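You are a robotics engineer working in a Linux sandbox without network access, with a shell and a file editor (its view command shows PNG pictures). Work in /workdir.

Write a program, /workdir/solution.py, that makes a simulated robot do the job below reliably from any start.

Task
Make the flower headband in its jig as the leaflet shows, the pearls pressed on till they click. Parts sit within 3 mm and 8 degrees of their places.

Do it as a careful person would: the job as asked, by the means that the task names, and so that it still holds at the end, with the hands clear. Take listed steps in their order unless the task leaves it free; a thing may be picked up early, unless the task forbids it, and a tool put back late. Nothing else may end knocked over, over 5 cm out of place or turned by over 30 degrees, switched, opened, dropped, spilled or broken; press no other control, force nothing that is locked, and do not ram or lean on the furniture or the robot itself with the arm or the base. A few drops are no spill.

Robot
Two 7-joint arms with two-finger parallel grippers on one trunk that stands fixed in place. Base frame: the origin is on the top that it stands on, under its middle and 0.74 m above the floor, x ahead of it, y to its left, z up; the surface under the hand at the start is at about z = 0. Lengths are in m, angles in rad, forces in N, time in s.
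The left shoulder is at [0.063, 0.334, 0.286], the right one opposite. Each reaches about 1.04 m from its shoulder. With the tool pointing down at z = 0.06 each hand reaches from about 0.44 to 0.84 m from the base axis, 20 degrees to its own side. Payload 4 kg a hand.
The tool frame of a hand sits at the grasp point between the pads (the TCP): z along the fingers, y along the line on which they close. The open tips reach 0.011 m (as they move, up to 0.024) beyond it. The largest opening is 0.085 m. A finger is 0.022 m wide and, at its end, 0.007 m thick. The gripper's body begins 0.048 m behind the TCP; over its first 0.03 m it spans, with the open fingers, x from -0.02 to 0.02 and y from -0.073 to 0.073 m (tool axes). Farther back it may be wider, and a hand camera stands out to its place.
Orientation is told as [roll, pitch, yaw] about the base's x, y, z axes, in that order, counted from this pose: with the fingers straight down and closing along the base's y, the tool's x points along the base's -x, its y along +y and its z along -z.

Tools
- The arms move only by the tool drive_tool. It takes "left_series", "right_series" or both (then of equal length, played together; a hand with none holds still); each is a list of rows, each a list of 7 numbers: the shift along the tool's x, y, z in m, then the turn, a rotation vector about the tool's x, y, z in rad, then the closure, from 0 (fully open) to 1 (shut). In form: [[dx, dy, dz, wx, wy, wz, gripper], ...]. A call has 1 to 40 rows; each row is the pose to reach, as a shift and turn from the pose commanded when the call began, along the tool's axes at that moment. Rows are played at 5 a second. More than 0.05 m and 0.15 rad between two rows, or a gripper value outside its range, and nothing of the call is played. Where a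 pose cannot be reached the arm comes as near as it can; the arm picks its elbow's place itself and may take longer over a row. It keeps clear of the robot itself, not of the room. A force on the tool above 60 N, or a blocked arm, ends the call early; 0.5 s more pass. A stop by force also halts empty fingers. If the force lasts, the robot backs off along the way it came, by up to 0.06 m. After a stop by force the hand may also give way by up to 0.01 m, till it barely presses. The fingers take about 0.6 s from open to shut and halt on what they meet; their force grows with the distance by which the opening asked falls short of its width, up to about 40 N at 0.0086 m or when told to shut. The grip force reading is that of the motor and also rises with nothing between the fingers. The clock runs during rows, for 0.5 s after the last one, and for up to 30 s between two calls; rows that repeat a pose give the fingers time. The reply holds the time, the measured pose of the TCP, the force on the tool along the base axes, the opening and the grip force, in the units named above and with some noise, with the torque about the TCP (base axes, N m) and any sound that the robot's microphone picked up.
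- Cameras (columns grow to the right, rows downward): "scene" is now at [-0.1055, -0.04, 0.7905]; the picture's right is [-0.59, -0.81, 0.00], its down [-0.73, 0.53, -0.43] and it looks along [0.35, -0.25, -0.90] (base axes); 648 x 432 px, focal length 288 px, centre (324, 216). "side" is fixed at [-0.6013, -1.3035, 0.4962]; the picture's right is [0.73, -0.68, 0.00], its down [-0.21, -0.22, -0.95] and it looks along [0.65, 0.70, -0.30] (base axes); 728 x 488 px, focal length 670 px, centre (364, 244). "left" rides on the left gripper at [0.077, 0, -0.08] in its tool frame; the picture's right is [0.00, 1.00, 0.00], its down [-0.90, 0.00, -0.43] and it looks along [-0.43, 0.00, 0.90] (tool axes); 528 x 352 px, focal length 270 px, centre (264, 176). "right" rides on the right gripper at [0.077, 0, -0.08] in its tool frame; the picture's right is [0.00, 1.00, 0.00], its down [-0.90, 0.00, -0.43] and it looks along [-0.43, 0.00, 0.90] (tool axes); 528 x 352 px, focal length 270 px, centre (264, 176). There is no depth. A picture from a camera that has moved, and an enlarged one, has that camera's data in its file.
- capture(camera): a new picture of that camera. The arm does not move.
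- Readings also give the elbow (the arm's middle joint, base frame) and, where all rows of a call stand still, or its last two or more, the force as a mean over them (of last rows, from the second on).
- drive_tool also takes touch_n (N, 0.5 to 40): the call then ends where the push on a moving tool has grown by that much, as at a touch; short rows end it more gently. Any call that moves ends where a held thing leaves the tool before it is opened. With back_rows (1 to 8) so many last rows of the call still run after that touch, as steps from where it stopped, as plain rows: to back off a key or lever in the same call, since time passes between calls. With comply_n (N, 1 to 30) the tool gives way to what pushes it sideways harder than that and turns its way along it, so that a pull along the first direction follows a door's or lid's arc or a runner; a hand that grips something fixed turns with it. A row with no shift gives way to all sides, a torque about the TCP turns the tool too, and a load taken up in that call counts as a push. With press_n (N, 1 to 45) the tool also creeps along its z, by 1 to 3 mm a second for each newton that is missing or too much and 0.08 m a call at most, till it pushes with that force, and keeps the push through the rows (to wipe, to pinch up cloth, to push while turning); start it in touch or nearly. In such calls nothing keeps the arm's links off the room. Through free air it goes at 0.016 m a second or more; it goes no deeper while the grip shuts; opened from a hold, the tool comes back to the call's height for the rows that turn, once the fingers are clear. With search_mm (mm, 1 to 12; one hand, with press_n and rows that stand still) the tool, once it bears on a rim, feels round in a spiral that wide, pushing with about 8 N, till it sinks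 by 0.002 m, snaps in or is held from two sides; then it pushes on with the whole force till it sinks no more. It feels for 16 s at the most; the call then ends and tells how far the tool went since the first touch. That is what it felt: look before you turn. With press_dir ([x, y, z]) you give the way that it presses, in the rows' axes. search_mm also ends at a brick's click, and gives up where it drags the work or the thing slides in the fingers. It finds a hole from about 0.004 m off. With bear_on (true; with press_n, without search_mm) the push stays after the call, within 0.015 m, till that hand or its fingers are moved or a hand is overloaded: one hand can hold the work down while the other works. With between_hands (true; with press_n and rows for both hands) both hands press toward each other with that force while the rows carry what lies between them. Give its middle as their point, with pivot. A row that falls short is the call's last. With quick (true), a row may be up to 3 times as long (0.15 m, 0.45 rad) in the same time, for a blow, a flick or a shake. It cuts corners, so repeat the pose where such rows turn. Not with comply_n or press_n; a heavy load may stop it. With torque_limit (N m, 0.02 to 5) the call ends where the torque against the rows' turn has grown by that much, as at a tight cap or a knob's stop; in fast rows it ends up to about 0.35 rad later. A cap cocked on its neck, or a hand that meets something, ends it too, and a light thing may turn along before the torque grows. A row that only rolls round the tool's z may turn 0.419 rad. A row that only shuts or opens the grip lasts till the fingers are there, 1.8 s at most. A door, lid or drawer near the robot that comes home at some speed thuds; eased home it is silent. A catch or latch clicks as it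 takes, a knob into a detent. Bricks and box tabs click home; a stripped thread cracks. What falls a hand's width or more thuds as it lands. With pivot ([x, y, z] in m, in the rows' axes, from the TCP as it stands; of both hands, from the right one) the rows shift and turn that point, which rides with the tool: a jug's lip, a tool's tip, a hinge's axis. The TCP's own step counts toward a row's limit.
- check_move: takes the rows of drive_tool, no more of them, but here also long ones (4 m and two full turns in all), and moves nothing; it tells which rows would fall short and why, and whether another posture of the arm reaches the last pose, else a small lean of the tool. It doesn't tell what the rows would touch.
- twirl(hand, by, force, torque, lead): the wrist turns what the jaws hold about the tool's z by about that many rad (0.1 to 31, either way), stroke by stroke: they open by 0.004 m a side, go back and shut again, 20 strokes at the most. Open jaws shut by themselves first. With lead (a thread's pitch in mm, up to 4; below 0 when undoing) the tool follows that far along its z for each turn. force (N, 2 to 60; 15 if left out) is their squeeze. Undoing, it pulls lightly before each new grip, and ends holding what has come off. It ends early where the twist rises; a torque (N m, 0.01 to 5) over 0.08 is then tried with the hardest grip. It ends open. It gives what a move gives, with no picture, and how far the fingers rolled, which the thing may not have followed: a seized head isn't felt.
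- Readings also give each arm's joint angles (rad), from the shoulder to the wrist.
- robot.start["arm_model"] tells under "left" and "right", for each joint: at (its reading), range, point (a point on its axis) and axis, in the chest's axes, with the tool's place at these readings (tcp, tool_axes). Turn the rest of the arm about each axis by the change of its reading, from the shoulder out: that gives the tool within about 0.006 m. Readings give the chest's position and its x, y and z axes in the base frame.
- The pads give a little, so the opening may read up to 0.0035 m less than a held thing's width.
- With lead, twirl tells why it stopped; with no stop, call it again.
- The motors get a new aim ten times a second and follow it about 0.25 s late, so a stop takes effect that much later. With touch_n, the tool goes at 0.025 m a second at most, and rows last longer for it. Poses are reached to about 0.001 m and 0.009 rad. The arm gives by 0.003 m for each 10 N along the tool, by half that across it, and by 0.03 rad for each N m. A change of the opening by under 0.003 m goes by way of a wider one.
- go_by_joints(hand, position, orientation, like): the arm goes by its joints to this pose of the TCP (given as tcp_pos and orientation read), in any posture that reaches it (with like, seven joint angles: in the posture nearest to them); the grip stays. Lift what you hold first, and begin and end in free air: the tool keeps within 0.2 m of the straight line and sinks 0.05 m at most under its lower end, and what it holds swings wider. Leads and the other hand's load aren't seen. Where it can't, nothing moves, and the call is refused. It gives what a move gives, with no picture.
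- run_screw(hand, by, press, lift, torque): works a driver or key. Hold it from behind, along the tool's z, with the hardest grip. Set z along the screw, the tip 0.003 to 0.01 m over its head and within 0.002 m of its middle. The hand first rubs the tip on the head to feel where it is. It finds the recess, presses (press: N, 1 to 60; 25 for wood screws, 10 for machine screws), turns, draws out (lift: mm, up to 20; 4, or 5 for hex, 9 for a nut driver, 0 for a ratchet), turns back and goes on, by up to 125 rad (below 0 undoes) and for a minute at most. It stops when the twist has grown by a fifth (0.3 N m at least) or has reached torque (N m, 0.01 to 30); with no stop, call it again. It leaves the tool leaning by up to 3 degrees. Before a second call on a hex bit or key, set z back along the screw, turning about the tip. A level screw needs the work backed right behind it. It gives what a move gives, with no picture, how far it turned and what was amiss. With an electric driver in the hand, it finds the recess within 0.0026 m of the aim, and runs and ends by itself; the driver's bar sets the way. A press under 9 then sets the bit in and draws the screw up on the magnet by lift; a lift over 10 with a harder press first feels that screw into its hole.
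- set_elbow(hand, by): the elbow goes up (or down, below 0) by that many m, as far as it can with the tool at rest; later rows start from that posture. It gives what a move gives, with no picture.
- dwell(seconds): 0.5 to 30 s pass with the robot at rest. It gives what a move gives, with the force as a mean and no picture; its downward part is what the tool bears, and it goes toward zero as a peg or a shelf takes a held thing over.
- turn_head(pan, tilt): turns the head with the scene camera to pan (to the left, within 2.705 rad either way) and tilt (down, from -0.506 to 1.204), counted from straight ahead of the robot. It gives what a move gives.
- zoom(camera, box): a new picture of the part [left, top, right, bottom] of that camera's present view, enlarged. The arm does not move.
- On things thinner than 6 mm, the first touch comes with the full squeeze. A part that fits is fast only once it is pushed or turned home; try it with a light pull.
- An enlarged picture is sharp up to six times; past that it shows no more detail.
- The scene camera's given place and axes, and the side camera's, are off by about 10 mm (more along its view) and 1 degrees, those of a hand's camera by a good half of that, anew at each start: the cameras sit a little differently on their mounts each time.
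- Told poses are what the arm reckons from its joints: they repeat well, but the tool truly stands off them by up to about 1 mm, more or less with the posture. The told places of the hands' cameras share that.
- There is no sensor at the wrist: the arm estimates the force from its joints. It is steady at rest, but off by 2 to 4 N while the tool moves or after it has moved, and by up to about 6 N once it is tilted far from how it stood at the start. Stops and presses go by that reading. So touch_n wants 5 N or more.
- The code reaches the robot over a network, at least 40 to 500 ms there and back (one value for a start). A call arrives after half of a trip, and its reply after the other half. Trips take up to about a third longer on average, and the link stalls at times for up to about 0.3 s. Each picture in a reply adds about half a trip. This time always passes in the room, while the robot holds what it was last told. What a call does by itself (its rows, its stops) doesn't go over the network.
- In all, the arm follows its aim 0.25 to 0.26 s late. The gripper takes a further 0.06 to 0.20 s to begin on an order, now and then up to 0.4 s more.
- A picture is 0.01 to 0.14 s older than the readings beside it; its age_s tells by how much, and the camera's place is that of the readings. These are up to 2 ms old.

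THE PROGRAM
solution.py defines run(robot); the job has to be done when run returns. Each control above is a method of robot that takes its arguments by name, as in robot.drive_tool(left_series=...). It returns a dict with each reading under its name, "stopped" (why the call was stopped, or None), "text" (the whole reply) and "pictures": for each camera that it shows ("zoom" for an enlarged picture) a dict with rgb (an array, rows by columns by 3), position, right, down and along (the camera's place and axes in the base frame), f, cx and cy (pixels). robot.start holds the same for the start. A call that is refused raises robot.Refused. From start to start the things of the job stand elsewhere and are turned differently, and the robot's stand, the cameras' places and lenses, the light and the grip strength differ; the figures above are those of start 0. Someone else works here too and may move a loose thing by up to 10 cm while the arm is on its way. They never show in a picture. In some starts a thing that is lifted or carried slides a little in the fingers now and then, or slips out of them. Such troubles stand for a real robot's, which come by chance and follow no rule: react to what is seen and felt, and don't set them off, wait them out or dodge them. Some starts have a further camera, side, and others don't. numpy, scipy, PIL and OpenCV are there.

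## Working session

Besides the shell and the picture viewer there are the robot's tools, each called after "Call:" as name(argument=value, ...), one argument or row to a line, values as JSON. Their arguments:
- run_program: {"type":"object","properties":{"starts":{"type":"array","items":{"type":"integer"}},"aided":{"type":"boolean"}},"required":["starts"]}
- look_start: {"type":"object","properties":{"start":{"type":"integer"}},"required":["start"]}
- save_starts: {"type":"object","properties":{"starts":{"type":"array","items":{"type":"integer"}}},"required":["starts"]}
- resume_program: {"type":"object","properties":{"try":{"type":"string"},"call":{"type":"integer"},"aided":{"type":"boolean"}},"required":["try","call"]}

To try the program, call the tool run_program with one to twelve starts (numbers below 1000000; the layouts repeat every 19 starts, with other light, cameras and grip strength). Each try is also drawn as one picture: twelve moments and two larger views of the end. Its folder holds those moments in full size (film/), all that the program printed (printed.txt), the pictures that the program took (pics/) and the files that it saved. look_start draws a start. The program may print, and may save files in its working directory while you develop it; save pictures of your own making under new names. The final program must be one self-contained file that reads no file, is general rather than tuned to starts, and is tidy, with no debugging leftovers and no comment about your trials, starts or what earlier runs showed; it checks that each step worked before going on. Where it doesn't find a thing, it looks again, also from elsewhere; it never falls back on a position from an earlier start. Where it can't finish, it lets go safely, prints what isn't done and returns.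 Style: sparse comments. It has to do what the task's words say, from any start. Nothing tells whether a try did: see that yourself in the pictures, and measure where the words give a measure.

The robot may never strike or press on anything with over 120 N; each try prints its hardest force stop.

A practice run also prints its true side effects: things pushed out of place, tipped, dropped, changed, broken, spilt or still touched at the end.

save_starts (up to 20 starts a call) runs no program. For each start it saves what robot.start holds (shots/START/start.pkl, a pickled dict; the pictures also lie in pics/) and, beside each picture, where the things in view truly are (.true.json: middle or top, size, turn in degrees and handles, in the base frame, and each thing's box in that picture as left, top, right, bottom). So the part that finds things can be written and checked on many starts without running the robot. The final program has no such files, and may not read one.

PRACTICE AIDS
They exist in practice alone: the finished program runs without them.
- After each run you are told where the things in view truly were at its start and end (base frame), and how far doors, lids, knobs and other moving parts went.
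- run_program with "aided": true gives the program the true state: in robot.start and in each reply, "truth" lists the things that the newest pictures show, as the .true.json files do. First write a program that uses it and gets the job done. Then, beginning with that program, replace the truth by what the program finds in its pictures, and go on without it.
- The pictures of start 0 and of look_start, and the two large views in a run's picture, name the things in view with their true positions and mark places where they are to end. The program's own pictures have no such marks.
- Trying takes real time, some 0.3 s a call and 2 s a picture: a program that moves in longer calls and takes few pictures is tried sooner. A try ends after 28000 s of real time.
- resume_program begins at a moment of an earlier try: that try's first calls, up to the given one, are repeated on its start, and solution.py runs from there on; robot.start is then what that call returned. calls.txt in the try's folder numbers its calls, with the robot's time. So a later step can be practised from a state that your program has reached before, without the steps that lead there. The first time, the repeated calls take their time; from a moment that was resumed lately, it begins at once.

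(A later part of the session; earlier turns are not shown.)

```bash
cd /workdir && cat src/a_head.py src/b_view.py
```

```text
"""Makes the flower headband in its jig: band, three layers of petal rings, three pearls."""
from collections import namedtuple
from contextlib import suppress
import itertools

import cv2
import numpy as np
from scipy.ndimage import map_coordinates
from scipy.spatial.transform import Rotation

pi = np.pi
deg = np.radians
UP = np.array([0.0, 0.0, 1.0])

# The kit. The jig and the band share a frame: origin in the arc's centre, x to the middle post.
JIG_TOP = 0.012
PLATE = (-0.073, 0.094, -0.094, 0.094)
ARC_R, ARC_HALF_WIDTH, ARC_END = 0.062, 0.002, deg(138)
BAND_H, PAD_R, POST_R, POST_RING = 0.014, 0.0145, 0.0025, 0.077
POSTS = {'left': (deg(44), 0.032), 'middle': (0.0, 0.038), 'right': (deg(-44), 0.032)}
RING_H, PEARL_R, PEARL_FOOT = 0.006, 0.008, 0.007
PEARL_PROFILE = np.array([(0.0056, -0.007), (0.0078, -0.0032), (0.00817, 0), (0.0075, 0.0032), (0.0043, 0.0062)])
BOARD_TOP, PEDESTAL = 0.012, 0.020
STRIP = (0.150, 0.045)
LEAFLET_W, LEAFLET_H, LEAFLET_LEAN = 0.42, 0.265, 0.125
WALL_BEHIND_JIG = 0.42

# A petal ends in half an ellipse, cap; across is the ring's width between the fingers.
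Ring = namedtuple('Ring', 'petals tip cap across')
RINGS = {
    'green': Ring(8, 0.0289, (0.0052, 0.0066), 0.0533), 'pink': Ring(6, 0.0241, (0.0045, 0.0070), 0.0437),
    'purple': Ring(5, 0.0211, (0.0039, 0.0060), 0.0380), 'blue': Ring(5, 0.0211, (0.0039, 0.0060), 0.0380),
    'white': Ring(8, 0.0161, (0.0030, 0.0037), 0.0295), 'yellow': Ring(6, 0.0145, (0.0027, 0.0042), 0.0266)}
HUES = {'green': (115, 35), 'pink': (335, 28), 'band': (335, 28), 'purple': (268, 24),
        'blue': (210, 17), 'yellow': (62, 20), 'wood': (31, 13)}

# The leaflet's steps 3 to 6. Each ring has a petal pointing to the jig's right.
STEPS = [('blue', 'right'), ('purple', 'left'), ('green', 'middle'),
         ('yellow', 'right'), ('yellow', 'left'), ('pink', 'middle'), ('white', 'middle'),
         ('pearl', 'right'), ('pearl', 'left'), ('pearl', 'middle')]
PETAL_YAW = -pi / 2


class Trouble(Exception):
    pass


def wrap(a, period=2 * pi):
    return (a + period / 2) % period - period / 2


def norm(v):
    return np.linalg.norm(v, axis=-1)


def heading(a):
    return np.stack([np.cos(a), np.sin(a), np.zeros_like(a)], -1)


def turn(rotvec):
    return Rotation.from_rotvec(rotvec).as_matrix()


def frame(position=(0, 0, 0), rotation=None, yaw=0.0):
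    T = np.eye(4)
    T[:3, :3] = turn(UP * yaw) if rotation is None else rotation
    T[:3, 3] = position
    return T


def inv(T):
    return frame(-T[:3, :3].T @ T[:3, 3], T[:3, :3].T)


def apply(T, points):
    return np.asarray(points) @ T[:3, :3].T + T[:3, 3]


def shifted(T, shift):
    return frame(T[:3, 3] + shift, T[:3, :3])


def nudged(T, step):
    return T @ frame(step[:3], turn(step[3:]))


def rotvec_of(T):
    return Rotation.from_matrix(T[:3, :3]).as_rotvec()


def step_to(start, end):
    gap = inv(start) @ end
    return np.r_[gap[:3, 3], rotvec_of(gap)]


def yaw_of(T):
    return np.arctan2(T[..., 1, 0] - T[..., 0, 1], T[..., 0, 0] + T[..., 1, 1])


def tilt_of(T):
    return np.arccos(np.clip(T[..., 2, 2], -1, 1))


def ramp(x, low, high):
    return np.clip((x - low) / (high - low), 0, 1)


def post_foot(post):
    return POST_RING * heading(POSTS[post][0])


def foot_of(kind):
    """How far a part's underside lies below the origin of its frame."""
    return {'band': 0.0, 'pearl': PEARL_FOOT}.get(kind, RING_H / 2)


def radius_of(kind):
    return RINGS[kind].tip if kind in RINGS else {'band': POST_RING + PAD_R, 'pearl': PEARL_R}[kind]


def like_turns(kind):
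    """The turns about its axis that leave a part looking the same."""
    count = RINGS[kind].petals if kind in RINGS else {'band': 1, 'pearl': 24}[kind]
    return np.arange(count) * 2 * pi / count


# ---------------------------------------------------------------- pictures

def grey_of(rgb):
    """The colour that this camera gives the grey table."""
    px = rgb[::3, ::3].reshape(-1, 3).astype(float)
    px = px[(px.min(1) > 50) & (px.max(1) < 250)]
    if len(px) < 100:
        return np.full(3, 170.0)
    chroma = np.log(px[:, [0, 2]] / px[:, [1]])
    centre = np.zeros(2)
    for radius in (0.25, 0.12, 0.06, 0.04):
        distance = norm(chroma - centre)
        near = distance <= max(radius, np.percentile(distance, 2))
        centre = np.median(chroma[near], 0)
    return np.exp([centre[0], 0, centre[1]]) * np.median(px[near, 1])


class View:
    """A picture with the camera's corrected pose, and maps of how much each pixel looks like a part."""

    def __init__(self, picture, grey, fix=np.zeros(6)):
        balance = np.stack([np.interp(np.arange(256), [0, level, 255], [0, 1, 255 / grey.mean()]) for level in grey], 1)
        self.rgb = balance.astype(np.float32)[picture['rgb'], [0, 1, 2]]
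        u, _, vt = np.linalg.svd(np.array([picture['right'], picture['down'], picture['along']], float).T)
        self.told = frame(picture['position'], u @ vt)
        self.pose = nudged(self.told, fix)
        self.f = picture['f']
        self.centre = np.array([picture['cx'], picture['cy']]) - 0.5
        self.size = np.array(self.rgb.shape[1::-1])
        self.hand = None
        self.maps = {}

    @property
    def eye(self):
        return self.pose[:3, 3]

    def project(self, points, pose=None):
        local = apply(inv(self.pose if pose is None else pose), points)
        return self.f * local[..., :2] / np.maximum(local[..., 2:], 1e-6) + self.centre

    def rays(self, pixels):
        xy = (np.asarray(pixels, float) - self.centre) / self.f
        return np.concatenate([xy, np.ones_like(xy[..., :1])], -1) @ self.pose[:3, :3].T

    def at_height(self, point, z):
        return self.eye + (point - self.eye) * (z - self.eye[2]) / (point[2] - self.eye[2])

    def inside(self, pixels, margin=1):
        return np.all((pixels >= margin) & (pixels <= self.size - 1 - margin), -1)

    def shows(self, points):
        seen = self.inside(self.project(points))
        return seen if self.hand is None else seen & ~behind_fingers(points, self.eye, *self.hand)

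    def sample(self, name, pixels):
        return map_coordinates(self.map(name), [pixels[..., 1], pixels[..., 0]], order=1, mode='nearest')

    def contrast(self, name, within, without):
        if name == 'any':
            return norm(np.stack([self.sample(k, within) - self.sample(k, without) for k in range(3)], -1))
        return self.sample(name, within) - self.sample(name, without)

    def map(self, name):
        if name not in self.maps:
            smooth = cv2.GaussianBlur(self.rgb, (0, 0), 0.7)
            low, high = smooth.min(2), smooth.max(2)
            if name in HUES:
                hue, saturation, _ = cv2.split(cv2.cvtColor(smooth, cv2.COLOR_RGB2HSV))
                middle, half = HUES[name]
                least = {'blue': 0.3, 'pink': 0.08, 'band': 0.08}.get(name, 0.15)
                value = (ramp(abs(wrap(hue - middle, 360)), half + 7, half - 7)
                         * ramp(saturation, least, least + 0.2) * ramp(high, 0.2, 0.4))
            elif name == 'white':
                value = np.maximum(2 * low - high, 0)
            elif name == 'light':
                value = smooth.mean(2)
            else:
                value = np.sqrt(smooth[..., name])
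            self.maps[name] = value.astype(np.float32)
        return self.maps[name]


def tip_reach(width):
    """How far the fingertips stand beyond the TCP at this opening."""
    return np.sqrt(0.0575 ** 2 - (width / 2 - 0.0056) ** 2) - 0.033


def behind_fingers(points, eye, tool, width):
    to_tool = inv(tool)
    start, end = apply(to_tool, eye), apply(to_tool, points)
    rise = np.maximum(end[..., 2] - start[2], 1e-6)
    hidden = np.zeros(end.shape[:-1], bool)
    tip = tip_reach(width) + 0.002
    for z in np.linspace(tip, tip - 0.07, 15):
        p = start + (end - start) * np.minimum((z - start[2]) / rise, 1)[..., None]
        linkage = z < tip - 0.039
        inner = min(width / 2 - 0.0005, 0.058 + z)
        outer, half = (0.075, 0.021) if linkage else (width / 2 + 0.016, 0.0125)
        hidden |= (p[..., 2] < tip) & (abs(p[..., 0]) < half) & (abs(p[..., 1]) > inner) & (abs(p[..., 1]) < outer)
    return hidden


class Plan:
    """A view laid flat on a level plane."""

    def __init__(self, view, z, centre, half, step, leaflet=None):
        self.view, self.step = view, step
        offsets = np.arange(-half, half, step)
        x, y = np.meshgrid(centre[0] + offsets, centre[1] + offsets)
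        self.points = np.stack([x, y, np.full_like(x, z)], -1)
        self.pixels = view.project(self.points).astype(np.float32)
        self.known = view.inside(self.pixels)
        if leaflet is not None:
            self.known &= ~behind_leaflet(self.points, view.eye, leaflet)
        self.grain = norm(view.eye - [centre[0], centre[1], z]) / view.f

    def map(self, name):
        image = self.view.map(name)
        if self.step > 1.5 * self.grain:
            image = cv2.GaussianBlur(image, (0, 0), 0.4 * self.step / self.grain)
        return cv2.remap(image, self.pixels[..., 0], self.pixels[..., 1], cv2.INTER_LINEAR) * self.known

    def mean(self, image, inner, outer):
        n = int(outer / self.step) + 1
        r = np.hypot(*np.mgrid[-n:n + 1, -n:n + 1]) * self.step
        kernel = ((r >= inner) & (r <= outer)).astype(np.float32)
        return cv2.filter2D(image.astype(np.float32), -1, kernel / kernel.sum(), borderType=cv2.BORDER_CONSTANT)

    def sample(self, image, points):
        cells = (points[..., :2] - self.points[0, 0, :2]) / self.step
        return map_coordinates(image.astype(np.float32), [cells[..., 1], cells[..., 0]], order=1)

    def peaks(self, score, least, apart, most=12):
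        n = 2 * int(apart / self.step) + 1
        rows, cols = np.nonzero((score >= cv2.dilate(score, np.ones((n, n)))) & (score > least))
        found = []
        for i in np.argsort(-score[rows, cols]):
            p = self.points[rows[i], cols[i]]
            if all(norm(p - q) > apart for _, q in found):
                found.append((float(score[rows[i], cols[i]]), p))
            if len(found) == most:
                break
        return found


def behind_leaflet(points, eye, leaflet):
    start, end = apply(inv(leaflet), eye), apply(inv(leaflet), points)
    normal = np.array([LEAFLET_H, 0, -LEAFLET_LEAN])
    a, b = start @ normal, end @ normal
    hit = start + (end - start) * (a / np.minimum(a - b, -1e-9))[..., None]
    return (b > -0.002) & (abs(hit[..., 1]) < LEAFLET_W / 2 + 0.012) & (hit[..., 2] < LEAFLET_H + 0.01)


# ---------------------------------------------------------------- finding things roughly

def turned(points, yaws):
    c, s = np.cos(yaws)[..., None], np.sin(yaws)[..., None]
    x, y, z = np.asarray(points, float).T
    return np.stack([c * x - s * y, s * x + c * y, z + 0 * c], -1)


def plate_edges(count=12):
    x0, x1, y0, y1 = PLATE
    t = np.linspace(0.06, 0.94, count)
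    xs, ys, one = x0 + (x1 - x0) * t, y0 + (y1 - y0) * t, np.ones(count)
    sides = [(x0 * one, ys, pi), (x1 * one, ys, 0), (xs, y0 * one, -pi / 2), (xs, y1 * one, pi / 2)]
    return (np.vstack([np.c_[x, y, 0 * one] for x, y, _ in sides]),
            np.vstack([heading(a * one) for _, _, a in sides]))


def spot_jig(view, centre, half):
    plan = Plan(view, JIG_TOP, centre, half, 0.0015)
    light = plan.map('white')
    ground = cv2.morphologyEx(light, cv2.MORPH_OPEN, np.ones((7, 7)))
    line = ramp((light - ground) / (ground + 0.2), 0.1, 0.35) * (ground > 0.3)
    line = cv2.dilate(line, np.ones((3, 3)))
    score = plan.mean(line, ARC_R - 0.0015, ARC_R + 0.0015) - 0.6 * (
        plan.mean(line, 0.025, 0.05) + plan.mean(line, 0.070, 0.076))
    yaws = deg(np.arange(0, 360, 2.0))
    angles = deg(np.arange(-178, 180, 4.0))
    pattern = np.where(abs(angles) < ARC_END, 1.0, -2.0) / np.sum(abs(angles) < ARC_END)
    edge, out = plate_edges()
    found = []
    for value, p in plan.peaks(score, 0.22, 0.03, 4):
        arc = plan.sample(line, p + turned(ARC_R * heading(angles), yaws)) @ pattern
        within, beyond = (plan.sample(ground, p + turned(edge + d * out, yaws)) for d in (-0.006, 0.010))
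        fit = arc + 0.7 * np.mean(ramp((beyond - within) / (within + 0.1), 0.05, 0.2) * (within > 0.3), 1)
        if fit.max() > 0.6:
            found.append((fit.max(), frame(p, yaw=yaws[fit.argmax()])))
    return sorted(found, key=lambda item: -item[0])


def spot_leaflet(view, jig):
    """The frame at the middle of the leaflet's lower edge, x pointing behind it."""
    across = np.linspace(-0.48, 0.48, 17) * LEAFLET_W
    up = np.linspace(0.1, 0.7, 7)[:, None] * [LEAFLET_LEAN, 0, LEAFLET_H]
    slope, side = np.array([LEAFLET_LEAN, 0, LEAFLET_H]) * 0.03, np.array([0, LEAFLET_W / 2, 0])
    foot = np.c_[0 * across, across, 0 * across]
    paper = np.vstack([foot + slope, up + 0.97 * side, up - 0.97 * side])
    around = np.vstack([foot - [0.008, 0, 0], up + 1.05 * side, up - 1.05 * side])
    light = cv2.dilate(view.map('white'), np.ones((3, 3)))

    def level(points, image):
        pixels = view.project(points)
        cols, rows = np.clip(pixels.round(), 0, view.size - 1).astype(int).transpose(3, 0, 1, 2)
        return np.where(view.inside(pixels), image[rows, cols], np.nan)

    best = np.array([0.2, 0.0, 0.0])
    for spans, steps in (((0.12, 0.2, 0.5), (0.008, 0.016, 0.04)), ((0.008, 0.016, 0.04), (0.002, 0.003, 0.008))):
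        xs, ys, yaws = (np.arange(b - s, b + s + 1e-9, d) for b, s, d in zip(best, spans, steps))
        places = apply(jig, [(x, y, -JIG_TOP) for x in xs for y in ys])[:, None, None]
        rise = (level(places + turned(paper, yaws + yaw_of(jig)), light)
                - level(places + turned(around, yaws + yaw_of(jig)), view.map('white')))
        score = np.mean(np.clip(np.nan_to_num(rise), -0.1, 0.25), -1) / 0.25
        i, k = np.unravel_index(score.argmax(), score.shape)
        best = np.array([xs[i // len(ys)], ys[i % len(ys)], yaws[k]])
    return score.max(), jig @ frame([best[0], best[1], -JIG_TOP], yaw=best[2])


def spot_band(view, centre, half, z, leaflet):
    plan = Plan(view, z + BAND_H / 2, centre, half, 0.002, leaflet)
    pink = plan.map('band')
    wide = cv2.dilate(pink, np.ones((3, 3)))
    yaws = deg(np.arange(0, 360, 2.0))
    circle = heading(deg(np.arange(0, 360, 45.0)))
    pads = np.vstack([post_foot(post) + 0.009 * circle for post in POSTS])
    arc = ARC_R * heading(np.linspace(-ARC_END, ARC_END, 40))
    clear = np.vstack([0.042 * circle, ARC_R * heading(deg(np.arange(152, 210, 8.0))),
                       0.082 * heading(deg(np.r_[-22, 22, 75:290:30]))])
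    found = []
    for _, p in plan.peaks(plan.mean(wide, 0.059, 0.065) - plan.mean(wide, 0, 0.045), 0.25, 0.02, 4):
        fit = sum(weight * plan.sample(image, p + turned(points, yaws)).mean(1)
                  for weight, image, points in ((0.5, pink, pads), (0.5, wide, arc), (-1, pink, clear)))
        if fit.max() > 0.45:
            found.append((fit.max(), frame([p[0], p[1], z], yaw=yaws[fit.argmax()])))
    return sorted(found, key=lambda item: -item[0])


def spot_rings(view, kind, centre, half, z, leaflet):
    ring = RINGS[kind]
    plan = Plan(view, z, centre, half, max(0.001, half / 300), leaflet)
    like = plan.map(kind)
    inner = plan.mean(like, 0.0045, 0.68 * ring.tip)
    score = inner - plan.mean(like, 1.15 * ring.tip, 1.5 * ring.tip)
    if kind == 'white':
        score = np.tanh(score / 0.6) * (plan.mean(plan.known, 0, 1.2 * ring.tip) > 0.95)
    angles = np.linspace(0, 2 * pi, 120, endpoint=False)
    found = []
    for value, p in plan.peaks(score, 0.3, ring.tip):
        around = plan.sample(like, p + ring.tip * np.linspace(0.72, 1.08, 10)[:, None, None] * heading(angles))
        around = (around[:-2] + around[1:-1] + around[2:]) / 3
        petals = np.mean(around * np.exp(1j * ring.petals * angles), 1)
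        clarity = abs(petals) / (around.std(1) + 0.04)
        if clarity.max() > 0.25:
            found.append((value * clarity.max(), frame(p, yaw=np.angle(petals[clarity.argmax()]) / ring.petals)))
    return sorted(found, key=lambda item: -item[0])


def strip_outlines(view, centre, half, leaflet):
    """The narrow wooden strip on which the pearls come."""
    plan = Plan(view, BOARD_TOP, centre, half, 0.002, leaflet)
    wood = cv2.morphologyEx((plan.map('wood') > 0.5).astype(np.uint8), cv2.MORPH_CLOSE, np.ones((5, 5)))
    outlines = [cv2.convexHull(plan.points[outline[:, 0, 1], outline[:, 0, 0], :2].astype(np.float32))
                for outline in cv2.findContours(wood, cv2.RETR_EXTERNAL, cv2.CHAIN_APPROX_SIMPLE)[0]]
    return [outline for outline in outlines if np.all(abs(np.sort(cv2.minAreaRect(outline)[1])[::-1] - STRIP) < (0.02, 0.016))]


def spot_pearls(view, centre, half, z, leaflet):
    plan = Plan(view, z, centre, half, max(0.001, half / 300), leaflet)
    light = plan.map('white')
    score = plan.mean(light, 0, 0.006) - plan.mean(light, 0.011, 0.015)
    circle = heading(np.linspace(0, 2 * pi, 24, endpoint=False))
    strips = strip_outlines(view, centre, half + 0.1, leaflet)
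    found = []
    for _, p in plan.peaks(score * (plan.mean(plan.known, 0, 0.012) > 0.95), 0.15, 0.012, 60):
        body = np.percentile(plan.sample(light, p + np.vstack([r * circle for r in (0, 0.0025, 0.005)])), 15)
        rise = body - np.percentile(plan.sample(light, p + 0.0125 * circle), 75)
        if rise > 0.1 and body > 0.7:
            on_strip = any(cv2.pointPolygonTest(strip, p[:2].tolist(), True) > -0.008 for strip in strips)
            found.append((rise + 3 * on_strip, frame(p)))
    return sorted(found, key=lambda item: -item[0])
```

```bash
cd /workdir && cat src/c_fit.py src/d_arm.py
```

```text
# ---------------------------------------------------------------- measuring things exactly

Shape = namedtuple('Shape', 'feature outline')
Fit = namedtuple('Fit', 'pose share count fix')


def prism(points, normals, low, high):
    def outline(eye):
        away = np.sum((points - eye) * normals, 1) > 0
        return points + UP * np.where(away, high, low)[:, None], normals, np.cross(UP, normals)
    return outline


def band_shape():
    arc = heading(np.linspace(-ARC_END + 0.03, ARC_END - 0.03, 130))
    rim = heading(np.linspace(-2.2, 2.2, 50))
    points = [(ARC_R + ARC_HALF_WIDTH) * arc, (ARC_R - ARC_HALF_WIDTH) * arc]
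    normals = [arc, -arc]
    free = np.all([norm(points[0] - post_foot(post)) > PAD_R + 0.002 for post in POSTS], 0)
    points[0], normals[0] = points[0][free], arc[free]
    for post, (angle, _) in POSTS.items():
        normals.append(turned(rim, np.array(angle)))
        points.append(post_foot(post) + PAD_R * normals[-1])
    for side in (1, -1):
        points.append((ARC_R + np.linspace(-0.001, 0.001, 6))[:, None] * heading(side * ARC_END))
        normals.append(np.tile(heading(side * (ARC_END + pi / 2)), (6, 1)))
    return Shape('band', prism(np.vstack(points), np.vstack(normals), 0.0005, BAND_H - 0.0005))


def ring_shape(kind):
    ring = RINGS[kind]
    (long, wide), half = ring.cap, heading(np.linspace(-1.35, 1.35, 17))
    yaws = like_turns(kind)
    points = turned(half * [long, wide, 0] + [ring.tip - long, 0, 0], yaws).reshape(-1, 3)
    normals = turned(half * [wide, long, 0], yaws).reshape(-1, 3)
    normals /= norm(normals)[:, None]

    def outline(eye):
        # The outline runs where the sight line grazes the rounded edge.
        sight = points - eye
        angle = np.arctan2(np.sum(sight * normals, 1), abs(sight[:, 2]))[:, None]
        return points + 0.45 * RING_H * (normals * (np.cos(angle) - 1) + UP * np.sin(angle)), normals, np.cross(UP, normals)
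    return Shape(kind, outline)


def ball_outline(eye):
    sight = eye / norm(eye)
    u = np.cross(sight, np.eye(3)[np.argmin(abs(sight))])
    u /= norm(u)
    circle = heading(np.linspace(0, 2 * pi, 72, endpoint=False))[:, :2] @ [u, np.cross(sight, u)]
    return PEARL_R * (circle + sight * PEARL_R / norm(eye)), circle, np.cross(sight, circle)


def pearl_outline(eye):
    on_ball, normals, tangents = ball_outline(eye)
    outward = heading(np.arctan2(on_ball[:, 1], on_ball[:, 0]))
    rims = outward[:, None] * PEARL_PROFILE[:, :1] + UP * PEARL_PROFILE[:, 1:]
    farthest = np.argmax(np.sum(rims * on_ball[:, None], -1), 1)
    return rims[np.arange(len(rims)), farthest], normals, tangents


def arc_shape():
    arc = heading(np.linspace(-ARC_END + 0.06, ARC_END - 0.06, 110))
    normals = np.vstack([arc, -arc])
    return Shape('light', prism(ARC_R * np.vstack([arc, arc]) + ARC_HALF_WIDTH * normals, normals, 0, 0))


def plate_outline(eye):
    edge, out = plate_edges(24)
    away = np.sum((edge - eye) * out, 1) > 0
    return edge[away], -out[away], np.cross(UP, out[away])


SHAPES = {'arc': arc_shape(), 'plate': Shape('light', plate_outline), 'band': band_shape(),
          'pearl': Shape('white', pearl_outline), 'ball': Shape('any', ball_outline),
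          **{kind: ring_shape(kind) for kind in RINGS}}
CAMERA_DOUBT = np.array([0.005, 0.005, 0.008, 0.012, 0.012, 0.012])


def find_edges(view, shape, pose, reach, covered):
    """Seeks the shape's outline within reach of where the pose puts it."""
    local, normals, tangents = shape.outline(apply(inv(pose), view.eye))
    points = apply(pose, local)
    shown = view.shows(points) & ~hidden_by(points, view.eye, covered)
    local, points, normals, tangents = local[shown], points[shown], normals[shown], tangents[shown]
    pixels = view.project(points)
    along = view.project(apply(pose, local + 1e-4 * tangents)) - pixels
    across = np.c_[along[:, 1], -along[:, 0]] / norm(along)[:, None]
    gain = np.sum(across * (view.project(apply(pose, local + 1e-4 * normals)) - pixels), 1)
    across *= np.sign(gain)[:, None]
    metres = norm(points - view.eye) / view.f
    steps = np.linspace(-1, 1, 61)
    span = np.maximum(reach / metres, 3.0)[:, None]
    probes = pixels[:, None] + (span * steps)[..., None] * across[:, None]
    gap = np.maximum(span / 20, 1.5)[..., None] * across[:, None]
    drop = view.contrast(shape.feature, probes - gap, probes + gap)
    best = np.argmax(drop * (1 - 0.4 * steps ** 2), 1)
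    peak = drop[np.arange(len(best)), best]
    weight = np.maximum(drop - 0.6 * peak[:, None], 0) * (abs(steps - steps[best][:, None]) * span < np.maximum(span / 10, 2))
    offset = span[:, 0] * (weight @ steps) / (weight.sum(1) + 1e-9)
    found = pixels + offset[:, None] * across
    good = (peak > 0.08) & (best > 0) & (best < len(steps) - 1) & view.inside(found, 2)
    return local[good], found[good], across[good] * metres[good, None], len(local)


def hidden_by(points, eye, discs):
    hidden = np.zeros(len(points), bool)
    for centre, radius in discs:
        cross = eye + (points - eye) * ((centre[2] - eye[2]) / (points[:, 2] - eye[2]))[:, None]
        hidden |= norm(cross - centre) < radius
    return hidden


def refine(kind, views, pose, spread, reach=0.003, least=0.0007, fix=None, covered=(), shaded=False):
    """Fits a part's pose to its outline in the views; with fix, the camera's mounting too.

    spread is the doubt about the given pose, in its own axes: three shifts and three turns.
    """
    shape = SHAPES[kind]
    doubt = np.maximum(np.r_[spread, CAMERA_DOUBT if fix is not None else []], 1e-7)
    x = np.r_[np.zeros(6), fix if fix is not None else []] / doubt

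    def moved(x):
        return nudged(pose, (x * doubt)[:6])

    def misses(x, edges):
        part, out = moved(x), []
        for view, (local, found, across, _) in zip(views, edges):
            camera = view.pose if fix is None else nudged(view.told, (x * doubt)[6:])
            out.append(np.sum((view.project(apply(part, local), camera) - found) * across, 1))
        return np.concatenate(out)

    for window in [*np.maximum(reach * np.array([1, 0.6, 0.3]), 2 * least), 1.6 * least, least]:
        # A part's own colour tells its outline from others; any change of colour places it more exactly.
        if (window < 2 * least and shape.feature != 'light') or (shaded and shape.feature == 'white'):
            shape = shape._replace(feature='any')
        edges = [find_edges(view, shape, moved(x), window, covered) for view in views]
        trust = np.concatenate([np.full(len(e[0]), min(1, 30 / max(len(e[0]), 1))) for e in edges]) / 1e-4 ** 2
        for scale in (window / 2, window / 3, window / 4, window / 4):
            miss = misses(x, edges)
            slopes = np.stack([misses(x + 1e-3 * e, edges) - miss for e in np.eye(len(x))], 1) / 1e-3
            weighted = slopes.T * trust / (1 + (miss / scale) ** 2) ** 2
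            x = x - np.linalg.solve(weighted @ slopes + np.eye(len(x)), weighted @ miss + x)
        if fix is not None:
            for view in views:
                view.pose = nudged(view.told, (x * doubt)[6:])
    count = int(np.sum(abs(misses(x, edges)) < 0.0004))
    return Fit(moved(x), count / max(sum(e[3] for e in edges), 20), count, (x * doubt)[6:])


def measure(kind, view, pose, reach, covered=(), depth=0.004):
    """The part's pose near the given one, whose height and tilt stand unless the picture speaks against them."""
    turnable = 0.1 * (kind != 'pearl')
    needed = 0.5 if kind == 'band' else 0.68
    yaws = np.array([0, 1, -1]) * like_turns(kind)[1] / 3 if kind in RINGS else [0]
    for shaded, tiltable, yaw in itertools.product((False, True), (0, turnable), yaws):
        fit = refine(kind, [view], pose @ frame(yaw=yaw), [depth] * 3 + [tiltable, tiltable, turnable], reach,
                     covered=covered, shaded=shaded)
        if fit.share > needed:
            break
    else:
        return None
    close = dict(reach=0, covered=covered, shaded=True)
    free = refine(kind, [view], fit.pose, [depth] * 3 + [turnable] * 3, **close).pose
    gap = inv(pose) @ free
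    if tilt_of(gap) * radius_of(kind) > 0.002:
        return free
    gap = frame(gap[:3, 3], yaw=yaw_of(gap))
    if abs(gap[2, 3]) > (0.002 if kind == 'pearl' else 0.0015):
        return refine(kind, [view], pose @ gap, [0.002] * 3 + [0, 0, turnable], **close).pose
    gap[2, 3] = 0
    return refine(kind, [view], pose @ gap, [0.002, 0.002, 0, 0, 0, turnable], **close).pose


def pearl_posture(views, centres):
    """How a pearl is turned, from the way its outlines depart from circles."""
    tilts, yaws = (a.ravel() for a in np.meshgrid(deg(np.arange(0, 181, 5.0)), deg(np.arange(0, 360, 5.0))))
    axes = np.sin(tilts)[:, None] * heading(yaws) + np.cos(tilts)[:, None] * UP
    cost = 0
    for view, centre in zip(views, centres):
        local, found, across, _ = find_edges(view, SHAPES['ball'], frame(centre), 0.0018, ())
        radii = norm(local) + np.sum((found - view.project(centre + local)) * across, 1)
        normals = local / norm(local)[:, None]
        rise = (normals @ axes.T)[..., None]
        miss = radii[:, None] - np.max(np.sqrt(np.maximum(1 - rise ** 2, 0)) * PEARL_PROFILE[:, 0] + rise * PEARL_PROFILE[:, 1], -1)
        shifts = np.c_[normals, np.ones(len(normals))]
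        miss -= shifts @ np.linalg.pinv(shifts, 1e-3) @ miss
        cost = cost + np.log1p((miss / 0.00015) ** 2).sum(0)
    best = np.argmin(cost)
    return turn(UP * yaws[best]) @ turn([0, tilts[best], 0])


# ---------------------------------------------------------------- the arms

DOWN = np.diag([-1.0, 1.0, -1.0, 1.0])
MOUNT = frame([0.077, 0, -0.0804], turn([0, deg(-25.5), 0]) @ turn(UP * pi / 2))
WRIST = np.array([0, 0, -0.3095, 1])
NEAREST, FARTHEST, MOST_TWIST = 0.257, 0.722, 2.85
FULL_OPENING, FINGER_HALF = 0.085, 0.011


def pointing(position, yaw, lean=0.0):
    """The tool's pose with the fingers down, leaning about the line on which they close."""
    return frame(position, turn(UP * yaw) @ turn([0, lean, 0])) @ DOWN


def line(start, end, stride=0.04):
    step = step_to(start, end)
    count = int(max(norm(step[:3]) / stride, norm(step[3:]) / 0.13)) + 1
    return [nudged(start, step * (i + 1) / count) for i in range(count)]


def zoom_box(picture, camera, centre, radius):
    local = apply(inv(camera), centre)
    size = np.array(picture['rgb'].shape[1::-1])
    half = size / size[1] * np.clip(picture['f'] * radius / local[2], size[1] / 12, size[1] / 2)
    middle = np.clip(picture['f'] * local[:2] / local[2] + [picture['cx'], picture['cy']], half, size - half)
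    return np.r_[middle - half, middle + half].tolist()


class Arm:
    def __init__(self, robot, side):
        self.robot, self.side = robot, side
        self.outward = 1 if side == 'left' else -1
        start = robot.start
        points = start['arm_model'][side]['point']
        self.shoulder = np.add(start['chest position'], [points[0][0], points[0][1], points[1][2]])
        self.picture = start['pictures'][side]
        self.grey, self.fix = grey_of(self.picture['rgb']), np.zeros(6)
        self.offset, self.looks = np.zeros(3), 0
        self.read(start)
        self.mount = inv(self.pose) @ View(self.picture, self.grey).told
        if norm(step_to(MOUNT, self.mount)) < 0.006:
            self.mount = MOUNT
        self.aim = self.pose
        self.opening = FULL_OPENING
        self.jig = self.grip = self.held = None
        self.heard = ''

    def read(self, reply):
        side = self.side
        rotation = Rotation.from_euler('xyz', reply[side + '_orientation']).as_matrix()
        self.pose = frame(self.offset + reply[side + '_tcp_pos'], rotation) @ DOWN
        self.width, self.force = reply[side + '_width'], np.array(reply[side + '_ft_force'])
        self.joints, self.elbow = reply[side + '_joint angles'], np.array(reply[side + '_elbow'])

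    def bearing(self, poses):
        out = (poses @ WRIST)[..., :3] - self.shoulder
        return np.arctan2(out[..., 1], out[..., 0])

    def twist(self, poses):
        """About the last joint's angle: 0 with the camera facing the arm's own foot."""
        return wrap(yaw_of(poses @ DOWN) - self.bearing(poses) - pi)

    def present_twist(self):
        joint = -self.outward * self.joints[6]
        return joint + wrap(self.twist(self.aim) - joint)

    def rows(self, poses, short=True):
        closure = float(np.clip(1 - self.opening / FULL_OPENING, 0, 1))
        rows = [np.zeros(6)]
        for step in (step_to(self.aim, pose) for pose in poses):
            if norm(step[3:] - rows[-1][3:]) > pi:
                step[3:] *= 1 - 2 * pi / norm(step[3:])
            gap = step - rows[-1]
            count = int(short * max(norm(gap[:3]) / 0.049, norm(gap[3:]) / 0.147)) + 1
            rows += list(np.linspace(rows[-1], step, count + 1)[1:])
        return {self.side + '_series': [[*row.tolist(), closure] for row in rows[1:]]}

    def can_follow(self, poses):
        picks = np.unique(np.linspace(0, len(poses) - 1, 40).round().astype(int))
        try:
            reply = self.robot.check_move(**self.rows([poses[i] for i in picks], short=False))
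        except self.robot.Refused:
            return False
        return 'every row is in reach' in reply['text']

    def drive(self, poses, **options):
        """Plays the poses and tells whether the tool got to the last one."""
        for part in np.array_split(np.array(poses), (len(poses) + 19) // 20):
            way = (part[-1] - self.aim)[:3, 3]
            reply = self.robot.drive_tool(**self.rows(part), **options)
            self.read(reply)
            self.heard += str(reply.get('heard', ''))
            miss = step_to(part[-1], self.pose)
            arrived = not reply['stopped'] and 'press_n' not in options and norm(miss[:3]) < 0.008 and norm(miss[3:]) < 0.04
            if arrived:
                # Rows count from the commanded pose, which isn't told: each free move corrects the guess at it.
                self.aim = nudged(part[-1], 0.6 * miss * (not options and norm(way) > 0.003))
            elif 'touch_n' in options and 'on the line' in str(reply['stopped']):
                self.aim = shifted(part[-1], way * ((self.pose - part[-1])[:3, 3] @ way) / (way @ way))
            else:
                self.aim = self.pose
            if self.held is not None and not self.is_holding():
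                raise Trouble('it slipped out of the fingers')
            if not arrived:
                return False
        return True

    def go(self, pose, stride=0.04, **options):
        return self.drive(line(self.aim, pose, stride) + [pose], **options)

    def rise(self, by, stride=0.015, **options):
        return self.go(shifted(self.aim, UP * by), stride, **options)

    def set_opening(self, opening):
        self.opening = min(opening, FULL_OPENING)
        self.drive([self.aim] * 3)

    def is_holding(self):
        return abs(self.width - self.grip.width) < 0.0035

    def take(self, grip):
        """Closes on a part that lies as the grip expects."""
        self.grip = grip
        self.set_opening(grip.width - 0.009)
        if not self.is_holding():
            self.set_opening(grip.gape)
            raise Trouble('the fingers did not get it')
        self.held = inv(grip.hold)

    def let_go(self):
        self.held = None
        self.set_opening(self.grip.width + 0.008)

    def look(self, centre=None, radius=None):
        if centre is None:
            picture = self.robot.capture(camera=self.side)['pictures'][self.side]
        else:
            box = zoom_box(self.picture, nudged(self.pose @ self.mount, self.fix), centre, radius)
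            picture = self.robot.zoom(camera=self.side, box=box)['pictures']['zoom']
        view = View(picture, self.grey, self.fix)
        view.hand = (view.told @ inv(self.mount), self.width)
        # The tool's readings stand a little off the camera's; everything is reckoned by the camera's.
        self.looks += 1
        self.offset = self.offset + (view.hand[0] - self.pose)[:3, 3] / self.looks
        self.pose = view.hand[0]
        return view
```

```bash
cd /workdir && cat src/e_plan.py
```

```text
# ---------------------------------------------------------------- planning

Grip = namedtuple('Grip', 'hold width gape dip cost')
Choice = namedtuple('Choice', 'arm grip goal')
LEANS = deg([0, 6, -6, 12, -12, 18, -18, 24, -24])
HOVER, CARRY_Z, PARK_Z = 0.06, 0.068, 0.40
LEAST_CLEARANCE = 0.008
FLATS = deg(36)
BODY = [(0.08, 0, -0.092, 0.022), (0, 0, -0.11, 0.05), (0, 0, -0.19, 0.05), (0, 0, -0.29, 0.065)]


def hand_spheres(opening, band=None):
    """The hand, and the band if it holds it in this pose, as spheres in the tool's frame."""
    spheres = list(BODY)
    for side in (1, -1):
        spheres += [(0, side * (opening / 2 + 0.005), 0.008, 0.015), (0, side * (0.034 + opening / 5), -0.045, 0.024)]
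    if band is not None:
        spheres += [(*apply(band, p), 0.003) for p in ARC_R * heading(np.linspace(-ARC_END, ARC_END, 13))]
        spheres += [(*apply(band, post_foot(post)), PAD_R) for post in POSTS]
    return np.array(spheres)


def grips_for(kind, room_below):
    """Ways to hold a part, each with the tool's pose in the part's frame and the fingertips' dip below its foot."""
    if kind == 'band':
        centre, deepest = BAND_H / 2, -0.0015
        spots = [((ARC_R - 0.0005) * heading(a), a + pi / 2 + flip, 0.005, 0.019, 0.25 if abs(a) < 0.5 else 0)
                 for a in deg([-92, -81, -70, -22, 22, 70, 81, 92]) for flip in (0, pi)]
    elif kind == 'pearl':
        centre, deepest = 0.0, -0.001
        spots = [(np.zeros(3), a, 2 * PEARL_R, 2 * PEARL_R + 0.012, 0) for a in like_turns(kind)]
    else:
        centre, deepest = 0.0, min(0.0055, room_below - 0.0012)
        across = RINGS[kind].across
        spots = [(np.zeros(3), a, across, across + 0.012, 0) for a in np.arange(0, 2 * pi - 0.1, FLATS)]
    grips = []
    for (point, yaw, width, gape, cost), lean in itertools.product(spots, LEANS):
        slant = abs(np.sin(lean))
        # A thin grip moves toward the fingertips' lower corner when the tool leans.
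        aside = 0.005 * np.sign(lean) if kind != 'band' and deepest < 0 else 0.0
        corner = (FINGER_HALF - abs(aside)) * slant
        dip = min(deepest, 0.002 + corner)
        depth = (centre + foot_of(kind) + dip - corner) / np.cos(lean)
        hold = pointing(point + UP * centre, yaw, lean) @ frame([aside, 0, depth - tip_reach(width)])
        grips.append(Grip(hold, width, gape, dip, cost + (8 * slant if deepest < 0.002 else 0) * slant))
    return grips


def finger_room(poses, gape, tip_z, discs):
    """The least distance from the fingertips to the discs (centre of the top, radius) that reach their height."""
    least = np.full(len(poses), 1.0)
    tips = poses @ [0, 0, tip_reach(gape), 1]
    yaw = yaw_of(poses @ DOWN)
    for centre, radius in discs:
        if centre[2] > tip_z - 0.0005:
            out = centre - tips[:, :3]
            along, across = (abs(np.sum(out * heading(yaw + a), 1)) for a in (0, pi / 2))
            gap = np.hypot(np.maximum(along - FINGER_HALF, 0), np.maximum(abs(across - gape / 2 - 0.005) - 0.005, 0))
            least = np.minimum(least, gap - radius)
    return least


class Room:
    """What the hands must keep clear of: the head's mast, the arms' feet, the leaflet and the wall."""

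    def __init__(self, arms):
        self.columns = [(0, 0, 0.055, 0.07), (0, 0, 0.035, 1.0)] + [(*arm.shoulder[:2], 0.06, 0.36) for arm in arms]
        self.jig = self.leaflet = None
        self.pan = 0.0
        self.failed = []

    def clearance(self, poses, spheres):
        points = np.einsum('nij,sj->nsi', poses[:, :3, :3], spheres[:, :3]) + poses[:, None, :3, 3]
        plates = [(*(d * heading(self.pan))[:2], 0.04, 0.13) for d in (0.035, -0.055)]
        gaps = [np.maximum(norm(points[..., :2] - (x, y)) - radius, points[..., 2] - top)
                for x, y, radius, top in self.columns + plates]
        if self.jig is not None:
            gaps.append(WALL_BEHIND_JIG - apply(inv(self.jig), points)[..., 0])
            x, y, z = np.moveaxis(apply(inv(self.leaflet), points), -1, 0)
            before = (z * LEAFLET_LEAN - x * LEAFLET_H) / np.hypot(LEAFLET_LEAN, LEAFLET_H)
            gaps.append(np.max([before, abs(y) - LEAFLET_W / 2, z - LEAFLET_H], 0) - 0.005)
            # Only the fingers may come near the table and the flowers.
            flowers = np.min([norm((points - apply(self.jig, post_foot(post)))[..., :2]) for post in POSTS], 0)
            above = np.minimum(z - 0.025, np.maximum(flowers - 0.02, z - 0.055))
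            gaps.append(np.where(np.arange(len(spheres)) < len(BODY), above, 1))
        return np.min(np.min(gaps, 0) - spheres[:, 3], 1)

    def strain(self, arm, poses, spheres):
        """How awkward each pose is for the arm; infinite where it won't do."""
        span = norm((poses @ WRIST)[:, :3] - arm.shoulder)
        twist, clear = abs(arm.twist(poses)), self.clearance(poses, spheres)
        cost = (ramp(span, 0.285, NEAREST) + ramp(span, 0.66, FARTHEST) + ramp(twist, 1.8, MOST_TWIST)
                + 3 * ramp(clear, 0.035, LEAST_CLEARANCE) + 4 * tilt_of(poses @ DOWN))
        fine = (span > NEAREST) & (span < FARTHEST) & (twist < MOST_TWIST) & (clear > LEAST_CLEARANCE)
        return np.where(fine & (abs(arm.bearing(poses)) < 2.6), cost, np.inf)

    def routes(self, arm, start, end, spheres, twist=None):
        """Clear ways between two poses in free air, swinging round the arm's foot; the best first."""
        ends = np.array([start, end])
        twists, bearings = arm.twist(ends), arm.bearing(ends)
        twists[0] = twists[0] if twist is None else twist
        radii, heights = norm((ends @ WRIST)[:, :2] - arm.shoulder[:2]), ends[:, 2, 3]
        leans = [rotvec_of(frame(yaw=-yaw_of(T @ DOWN)) @ T @ DOWN) for T in ends]
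        t = np.linspace(0, 1, 200)
        bearing = np.interp(t, [0, 1], bearings)
        yaw = bearing + np.interp(t, [0, 1], twists) + pi
        rotations = (Rotation.from_rotvec(yaw[:, None] * UP)
                     * Rotation.from_rotvec(leans[0] + t[:, None] * (leans[1] - leans[0])))
        poses = np.tile(np.eye(4), (len(t), 1, 1))
        poses[:, :3, :3] = rotations.as_matrix() @ DOWN[:3, :3]
        to_wrist = poses[:, :3, :3] @ WRIST[:3]
        share = np.clip(0.1 / (abs(bearings[1] - bearings[0]) * radii.mean() + 1e-6), 0.25, 0.5)
        middle = np.sin(pi / 2 * ramp(np.minimum(t, 1 - t), 0, share))
        climb = ramp(t, 0, 2 * share) if heights[1] > heights[0] else ramp(t, 1 - 2 * share, 1)
        least = min(0.015, self.clearance(ends, spheres).min() - 0.003)
        found = []
        for arch, bulge in itertools.product((0, 0.06, 0.15, 0.28), (0, -0.04, 0.04, -0.1, 0.1, -0.2, -0.35)):
            z = heights[0] + (heights[1] - heights[0]) * climb + arch * middle
            above = z + to_wrist[:, 2] - arm.shoulder[2]
            inner, outer = (np.sqrt(np.maximum(span ** 2 - above ** 2, 0.2 ** 2)) for span in (NEAREST, FARTHEST))
            radius = np.interp(t, [0, 1], radii) + bulge * middle
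            radius += (np.clip(radius, inner, outer) - radius) * ramp(np.minimum(t, 1 - t), 0, 0.1)
            poses[:, :3, 3] = arm.shoulder + radius[:, None] * heading(bearing) - to_wrist
            poses[:, 2, 3] = z
            clear = self.clearance(poses[::3], spheres).min()
            if clear > least:
                strides = np.maximum(norm(np.diff(poses[:, :3, 3], axis=0)) / 0.04,
                                     (rotations[:-1].inv() * rotations[1:]).magnitude() / 0.115)
                way = np.r_[0, np.cumsum(strides)]
                picks = np.searchsorted(way, np.linspace(0, way[-1], int(way[-1]) + 2)[1:] - 1e-9)
                length = norm(np.diff(poses[:, :3, 3], axis=0)).sum()
                found.append((length + 2 * arch + 10 * max(0.035 - clear, 0), list(poses[picks[:-1]]) + [end]))
        return [poses for _, poses in sorted(found, key=lambda item: item[0])]

    def viewpoints(self, arm, target, distance, sight=(0, -0.3), twist=None):
        """Poses from which the arm's camera sees the target in the given direction of its picture; the best first."""
        ray = np.array([*sight, 1.0])
        offset = apply(arm.mount, distance * ray / norm(ray))
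        poses = np.array([pointing(np.zeros(3), yaw, lean) for yaw in deg(np.arange(0, 360, 15)) for lean in LEANS])
        poses[:, :3, 3] = target - poses[:, :3, :3] @ offset
        wanted = arm.present_twist() if twist is None else twist
        cost = self.strain(arm, poses, hand_spheres(arm.opening)) + (0.3 if twist is None else 2) * abs(arm.twist(poses) - wanted)
        return [(cost[i], poses[i]) for i in np.argsort(cost) if np.isfinite(cost[i])]

    def choices(self, arms, kind, pose, grips, goals, discs, busy):
        """Arm, grip and goal for moving a part; the least awkward first."""
        found = []
        goals = np.array(goals)
        for arm, grip in itertools.product(arms, grips):
            pick, puts = (pose @ grip.hold)[None], goals @ grip.hold
            spheres = hand_spheres(grip.gape)
            cost = max(self.strain(arm, np.vstack([pick, [shifted(pick[0], UP * HOVER)]]), spheres))
            if np.isinf(cost):
                continue
            cost = cost + np.maximum(self.strain(arm, puts, spheres),
                                     self.strain(arm, np.array([shifted(T, UP * HOVER) for T in puts]), spheres))
            cost += 6 * ramp(finger_room(pick, grip.gape, pose[2, 3] - foot_of(kind) - grip.dip, discs), 0.003, -0.001)
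            cost += 6 * ramp(finger_room(puts, grip.width + 0.008, goals[0, 2, 3] - foot_of(kind), discs), 0.003, -0.001)
            cost += 3 * sum(norm((pick[0] - T)[:3, 3]) < 0.015 and abs(pick[0, :3, 1] @ T[:3, 1]) > 0.9 for T in self.failed)
            cost += grip.cost + 0.15 * abs(arm.twist(puts) - arm.twist(pick))
            cost += 0.1 * abs(arm.twist(pick) - arm.present_twist()) if arm is busy else 1.2
            found += [(c, Choice(arm, grip, goal)) for c, goal in zip(cost, goals) if np.isfinite(c)]
        return sorted(found, key=lambda item: item[0])
```

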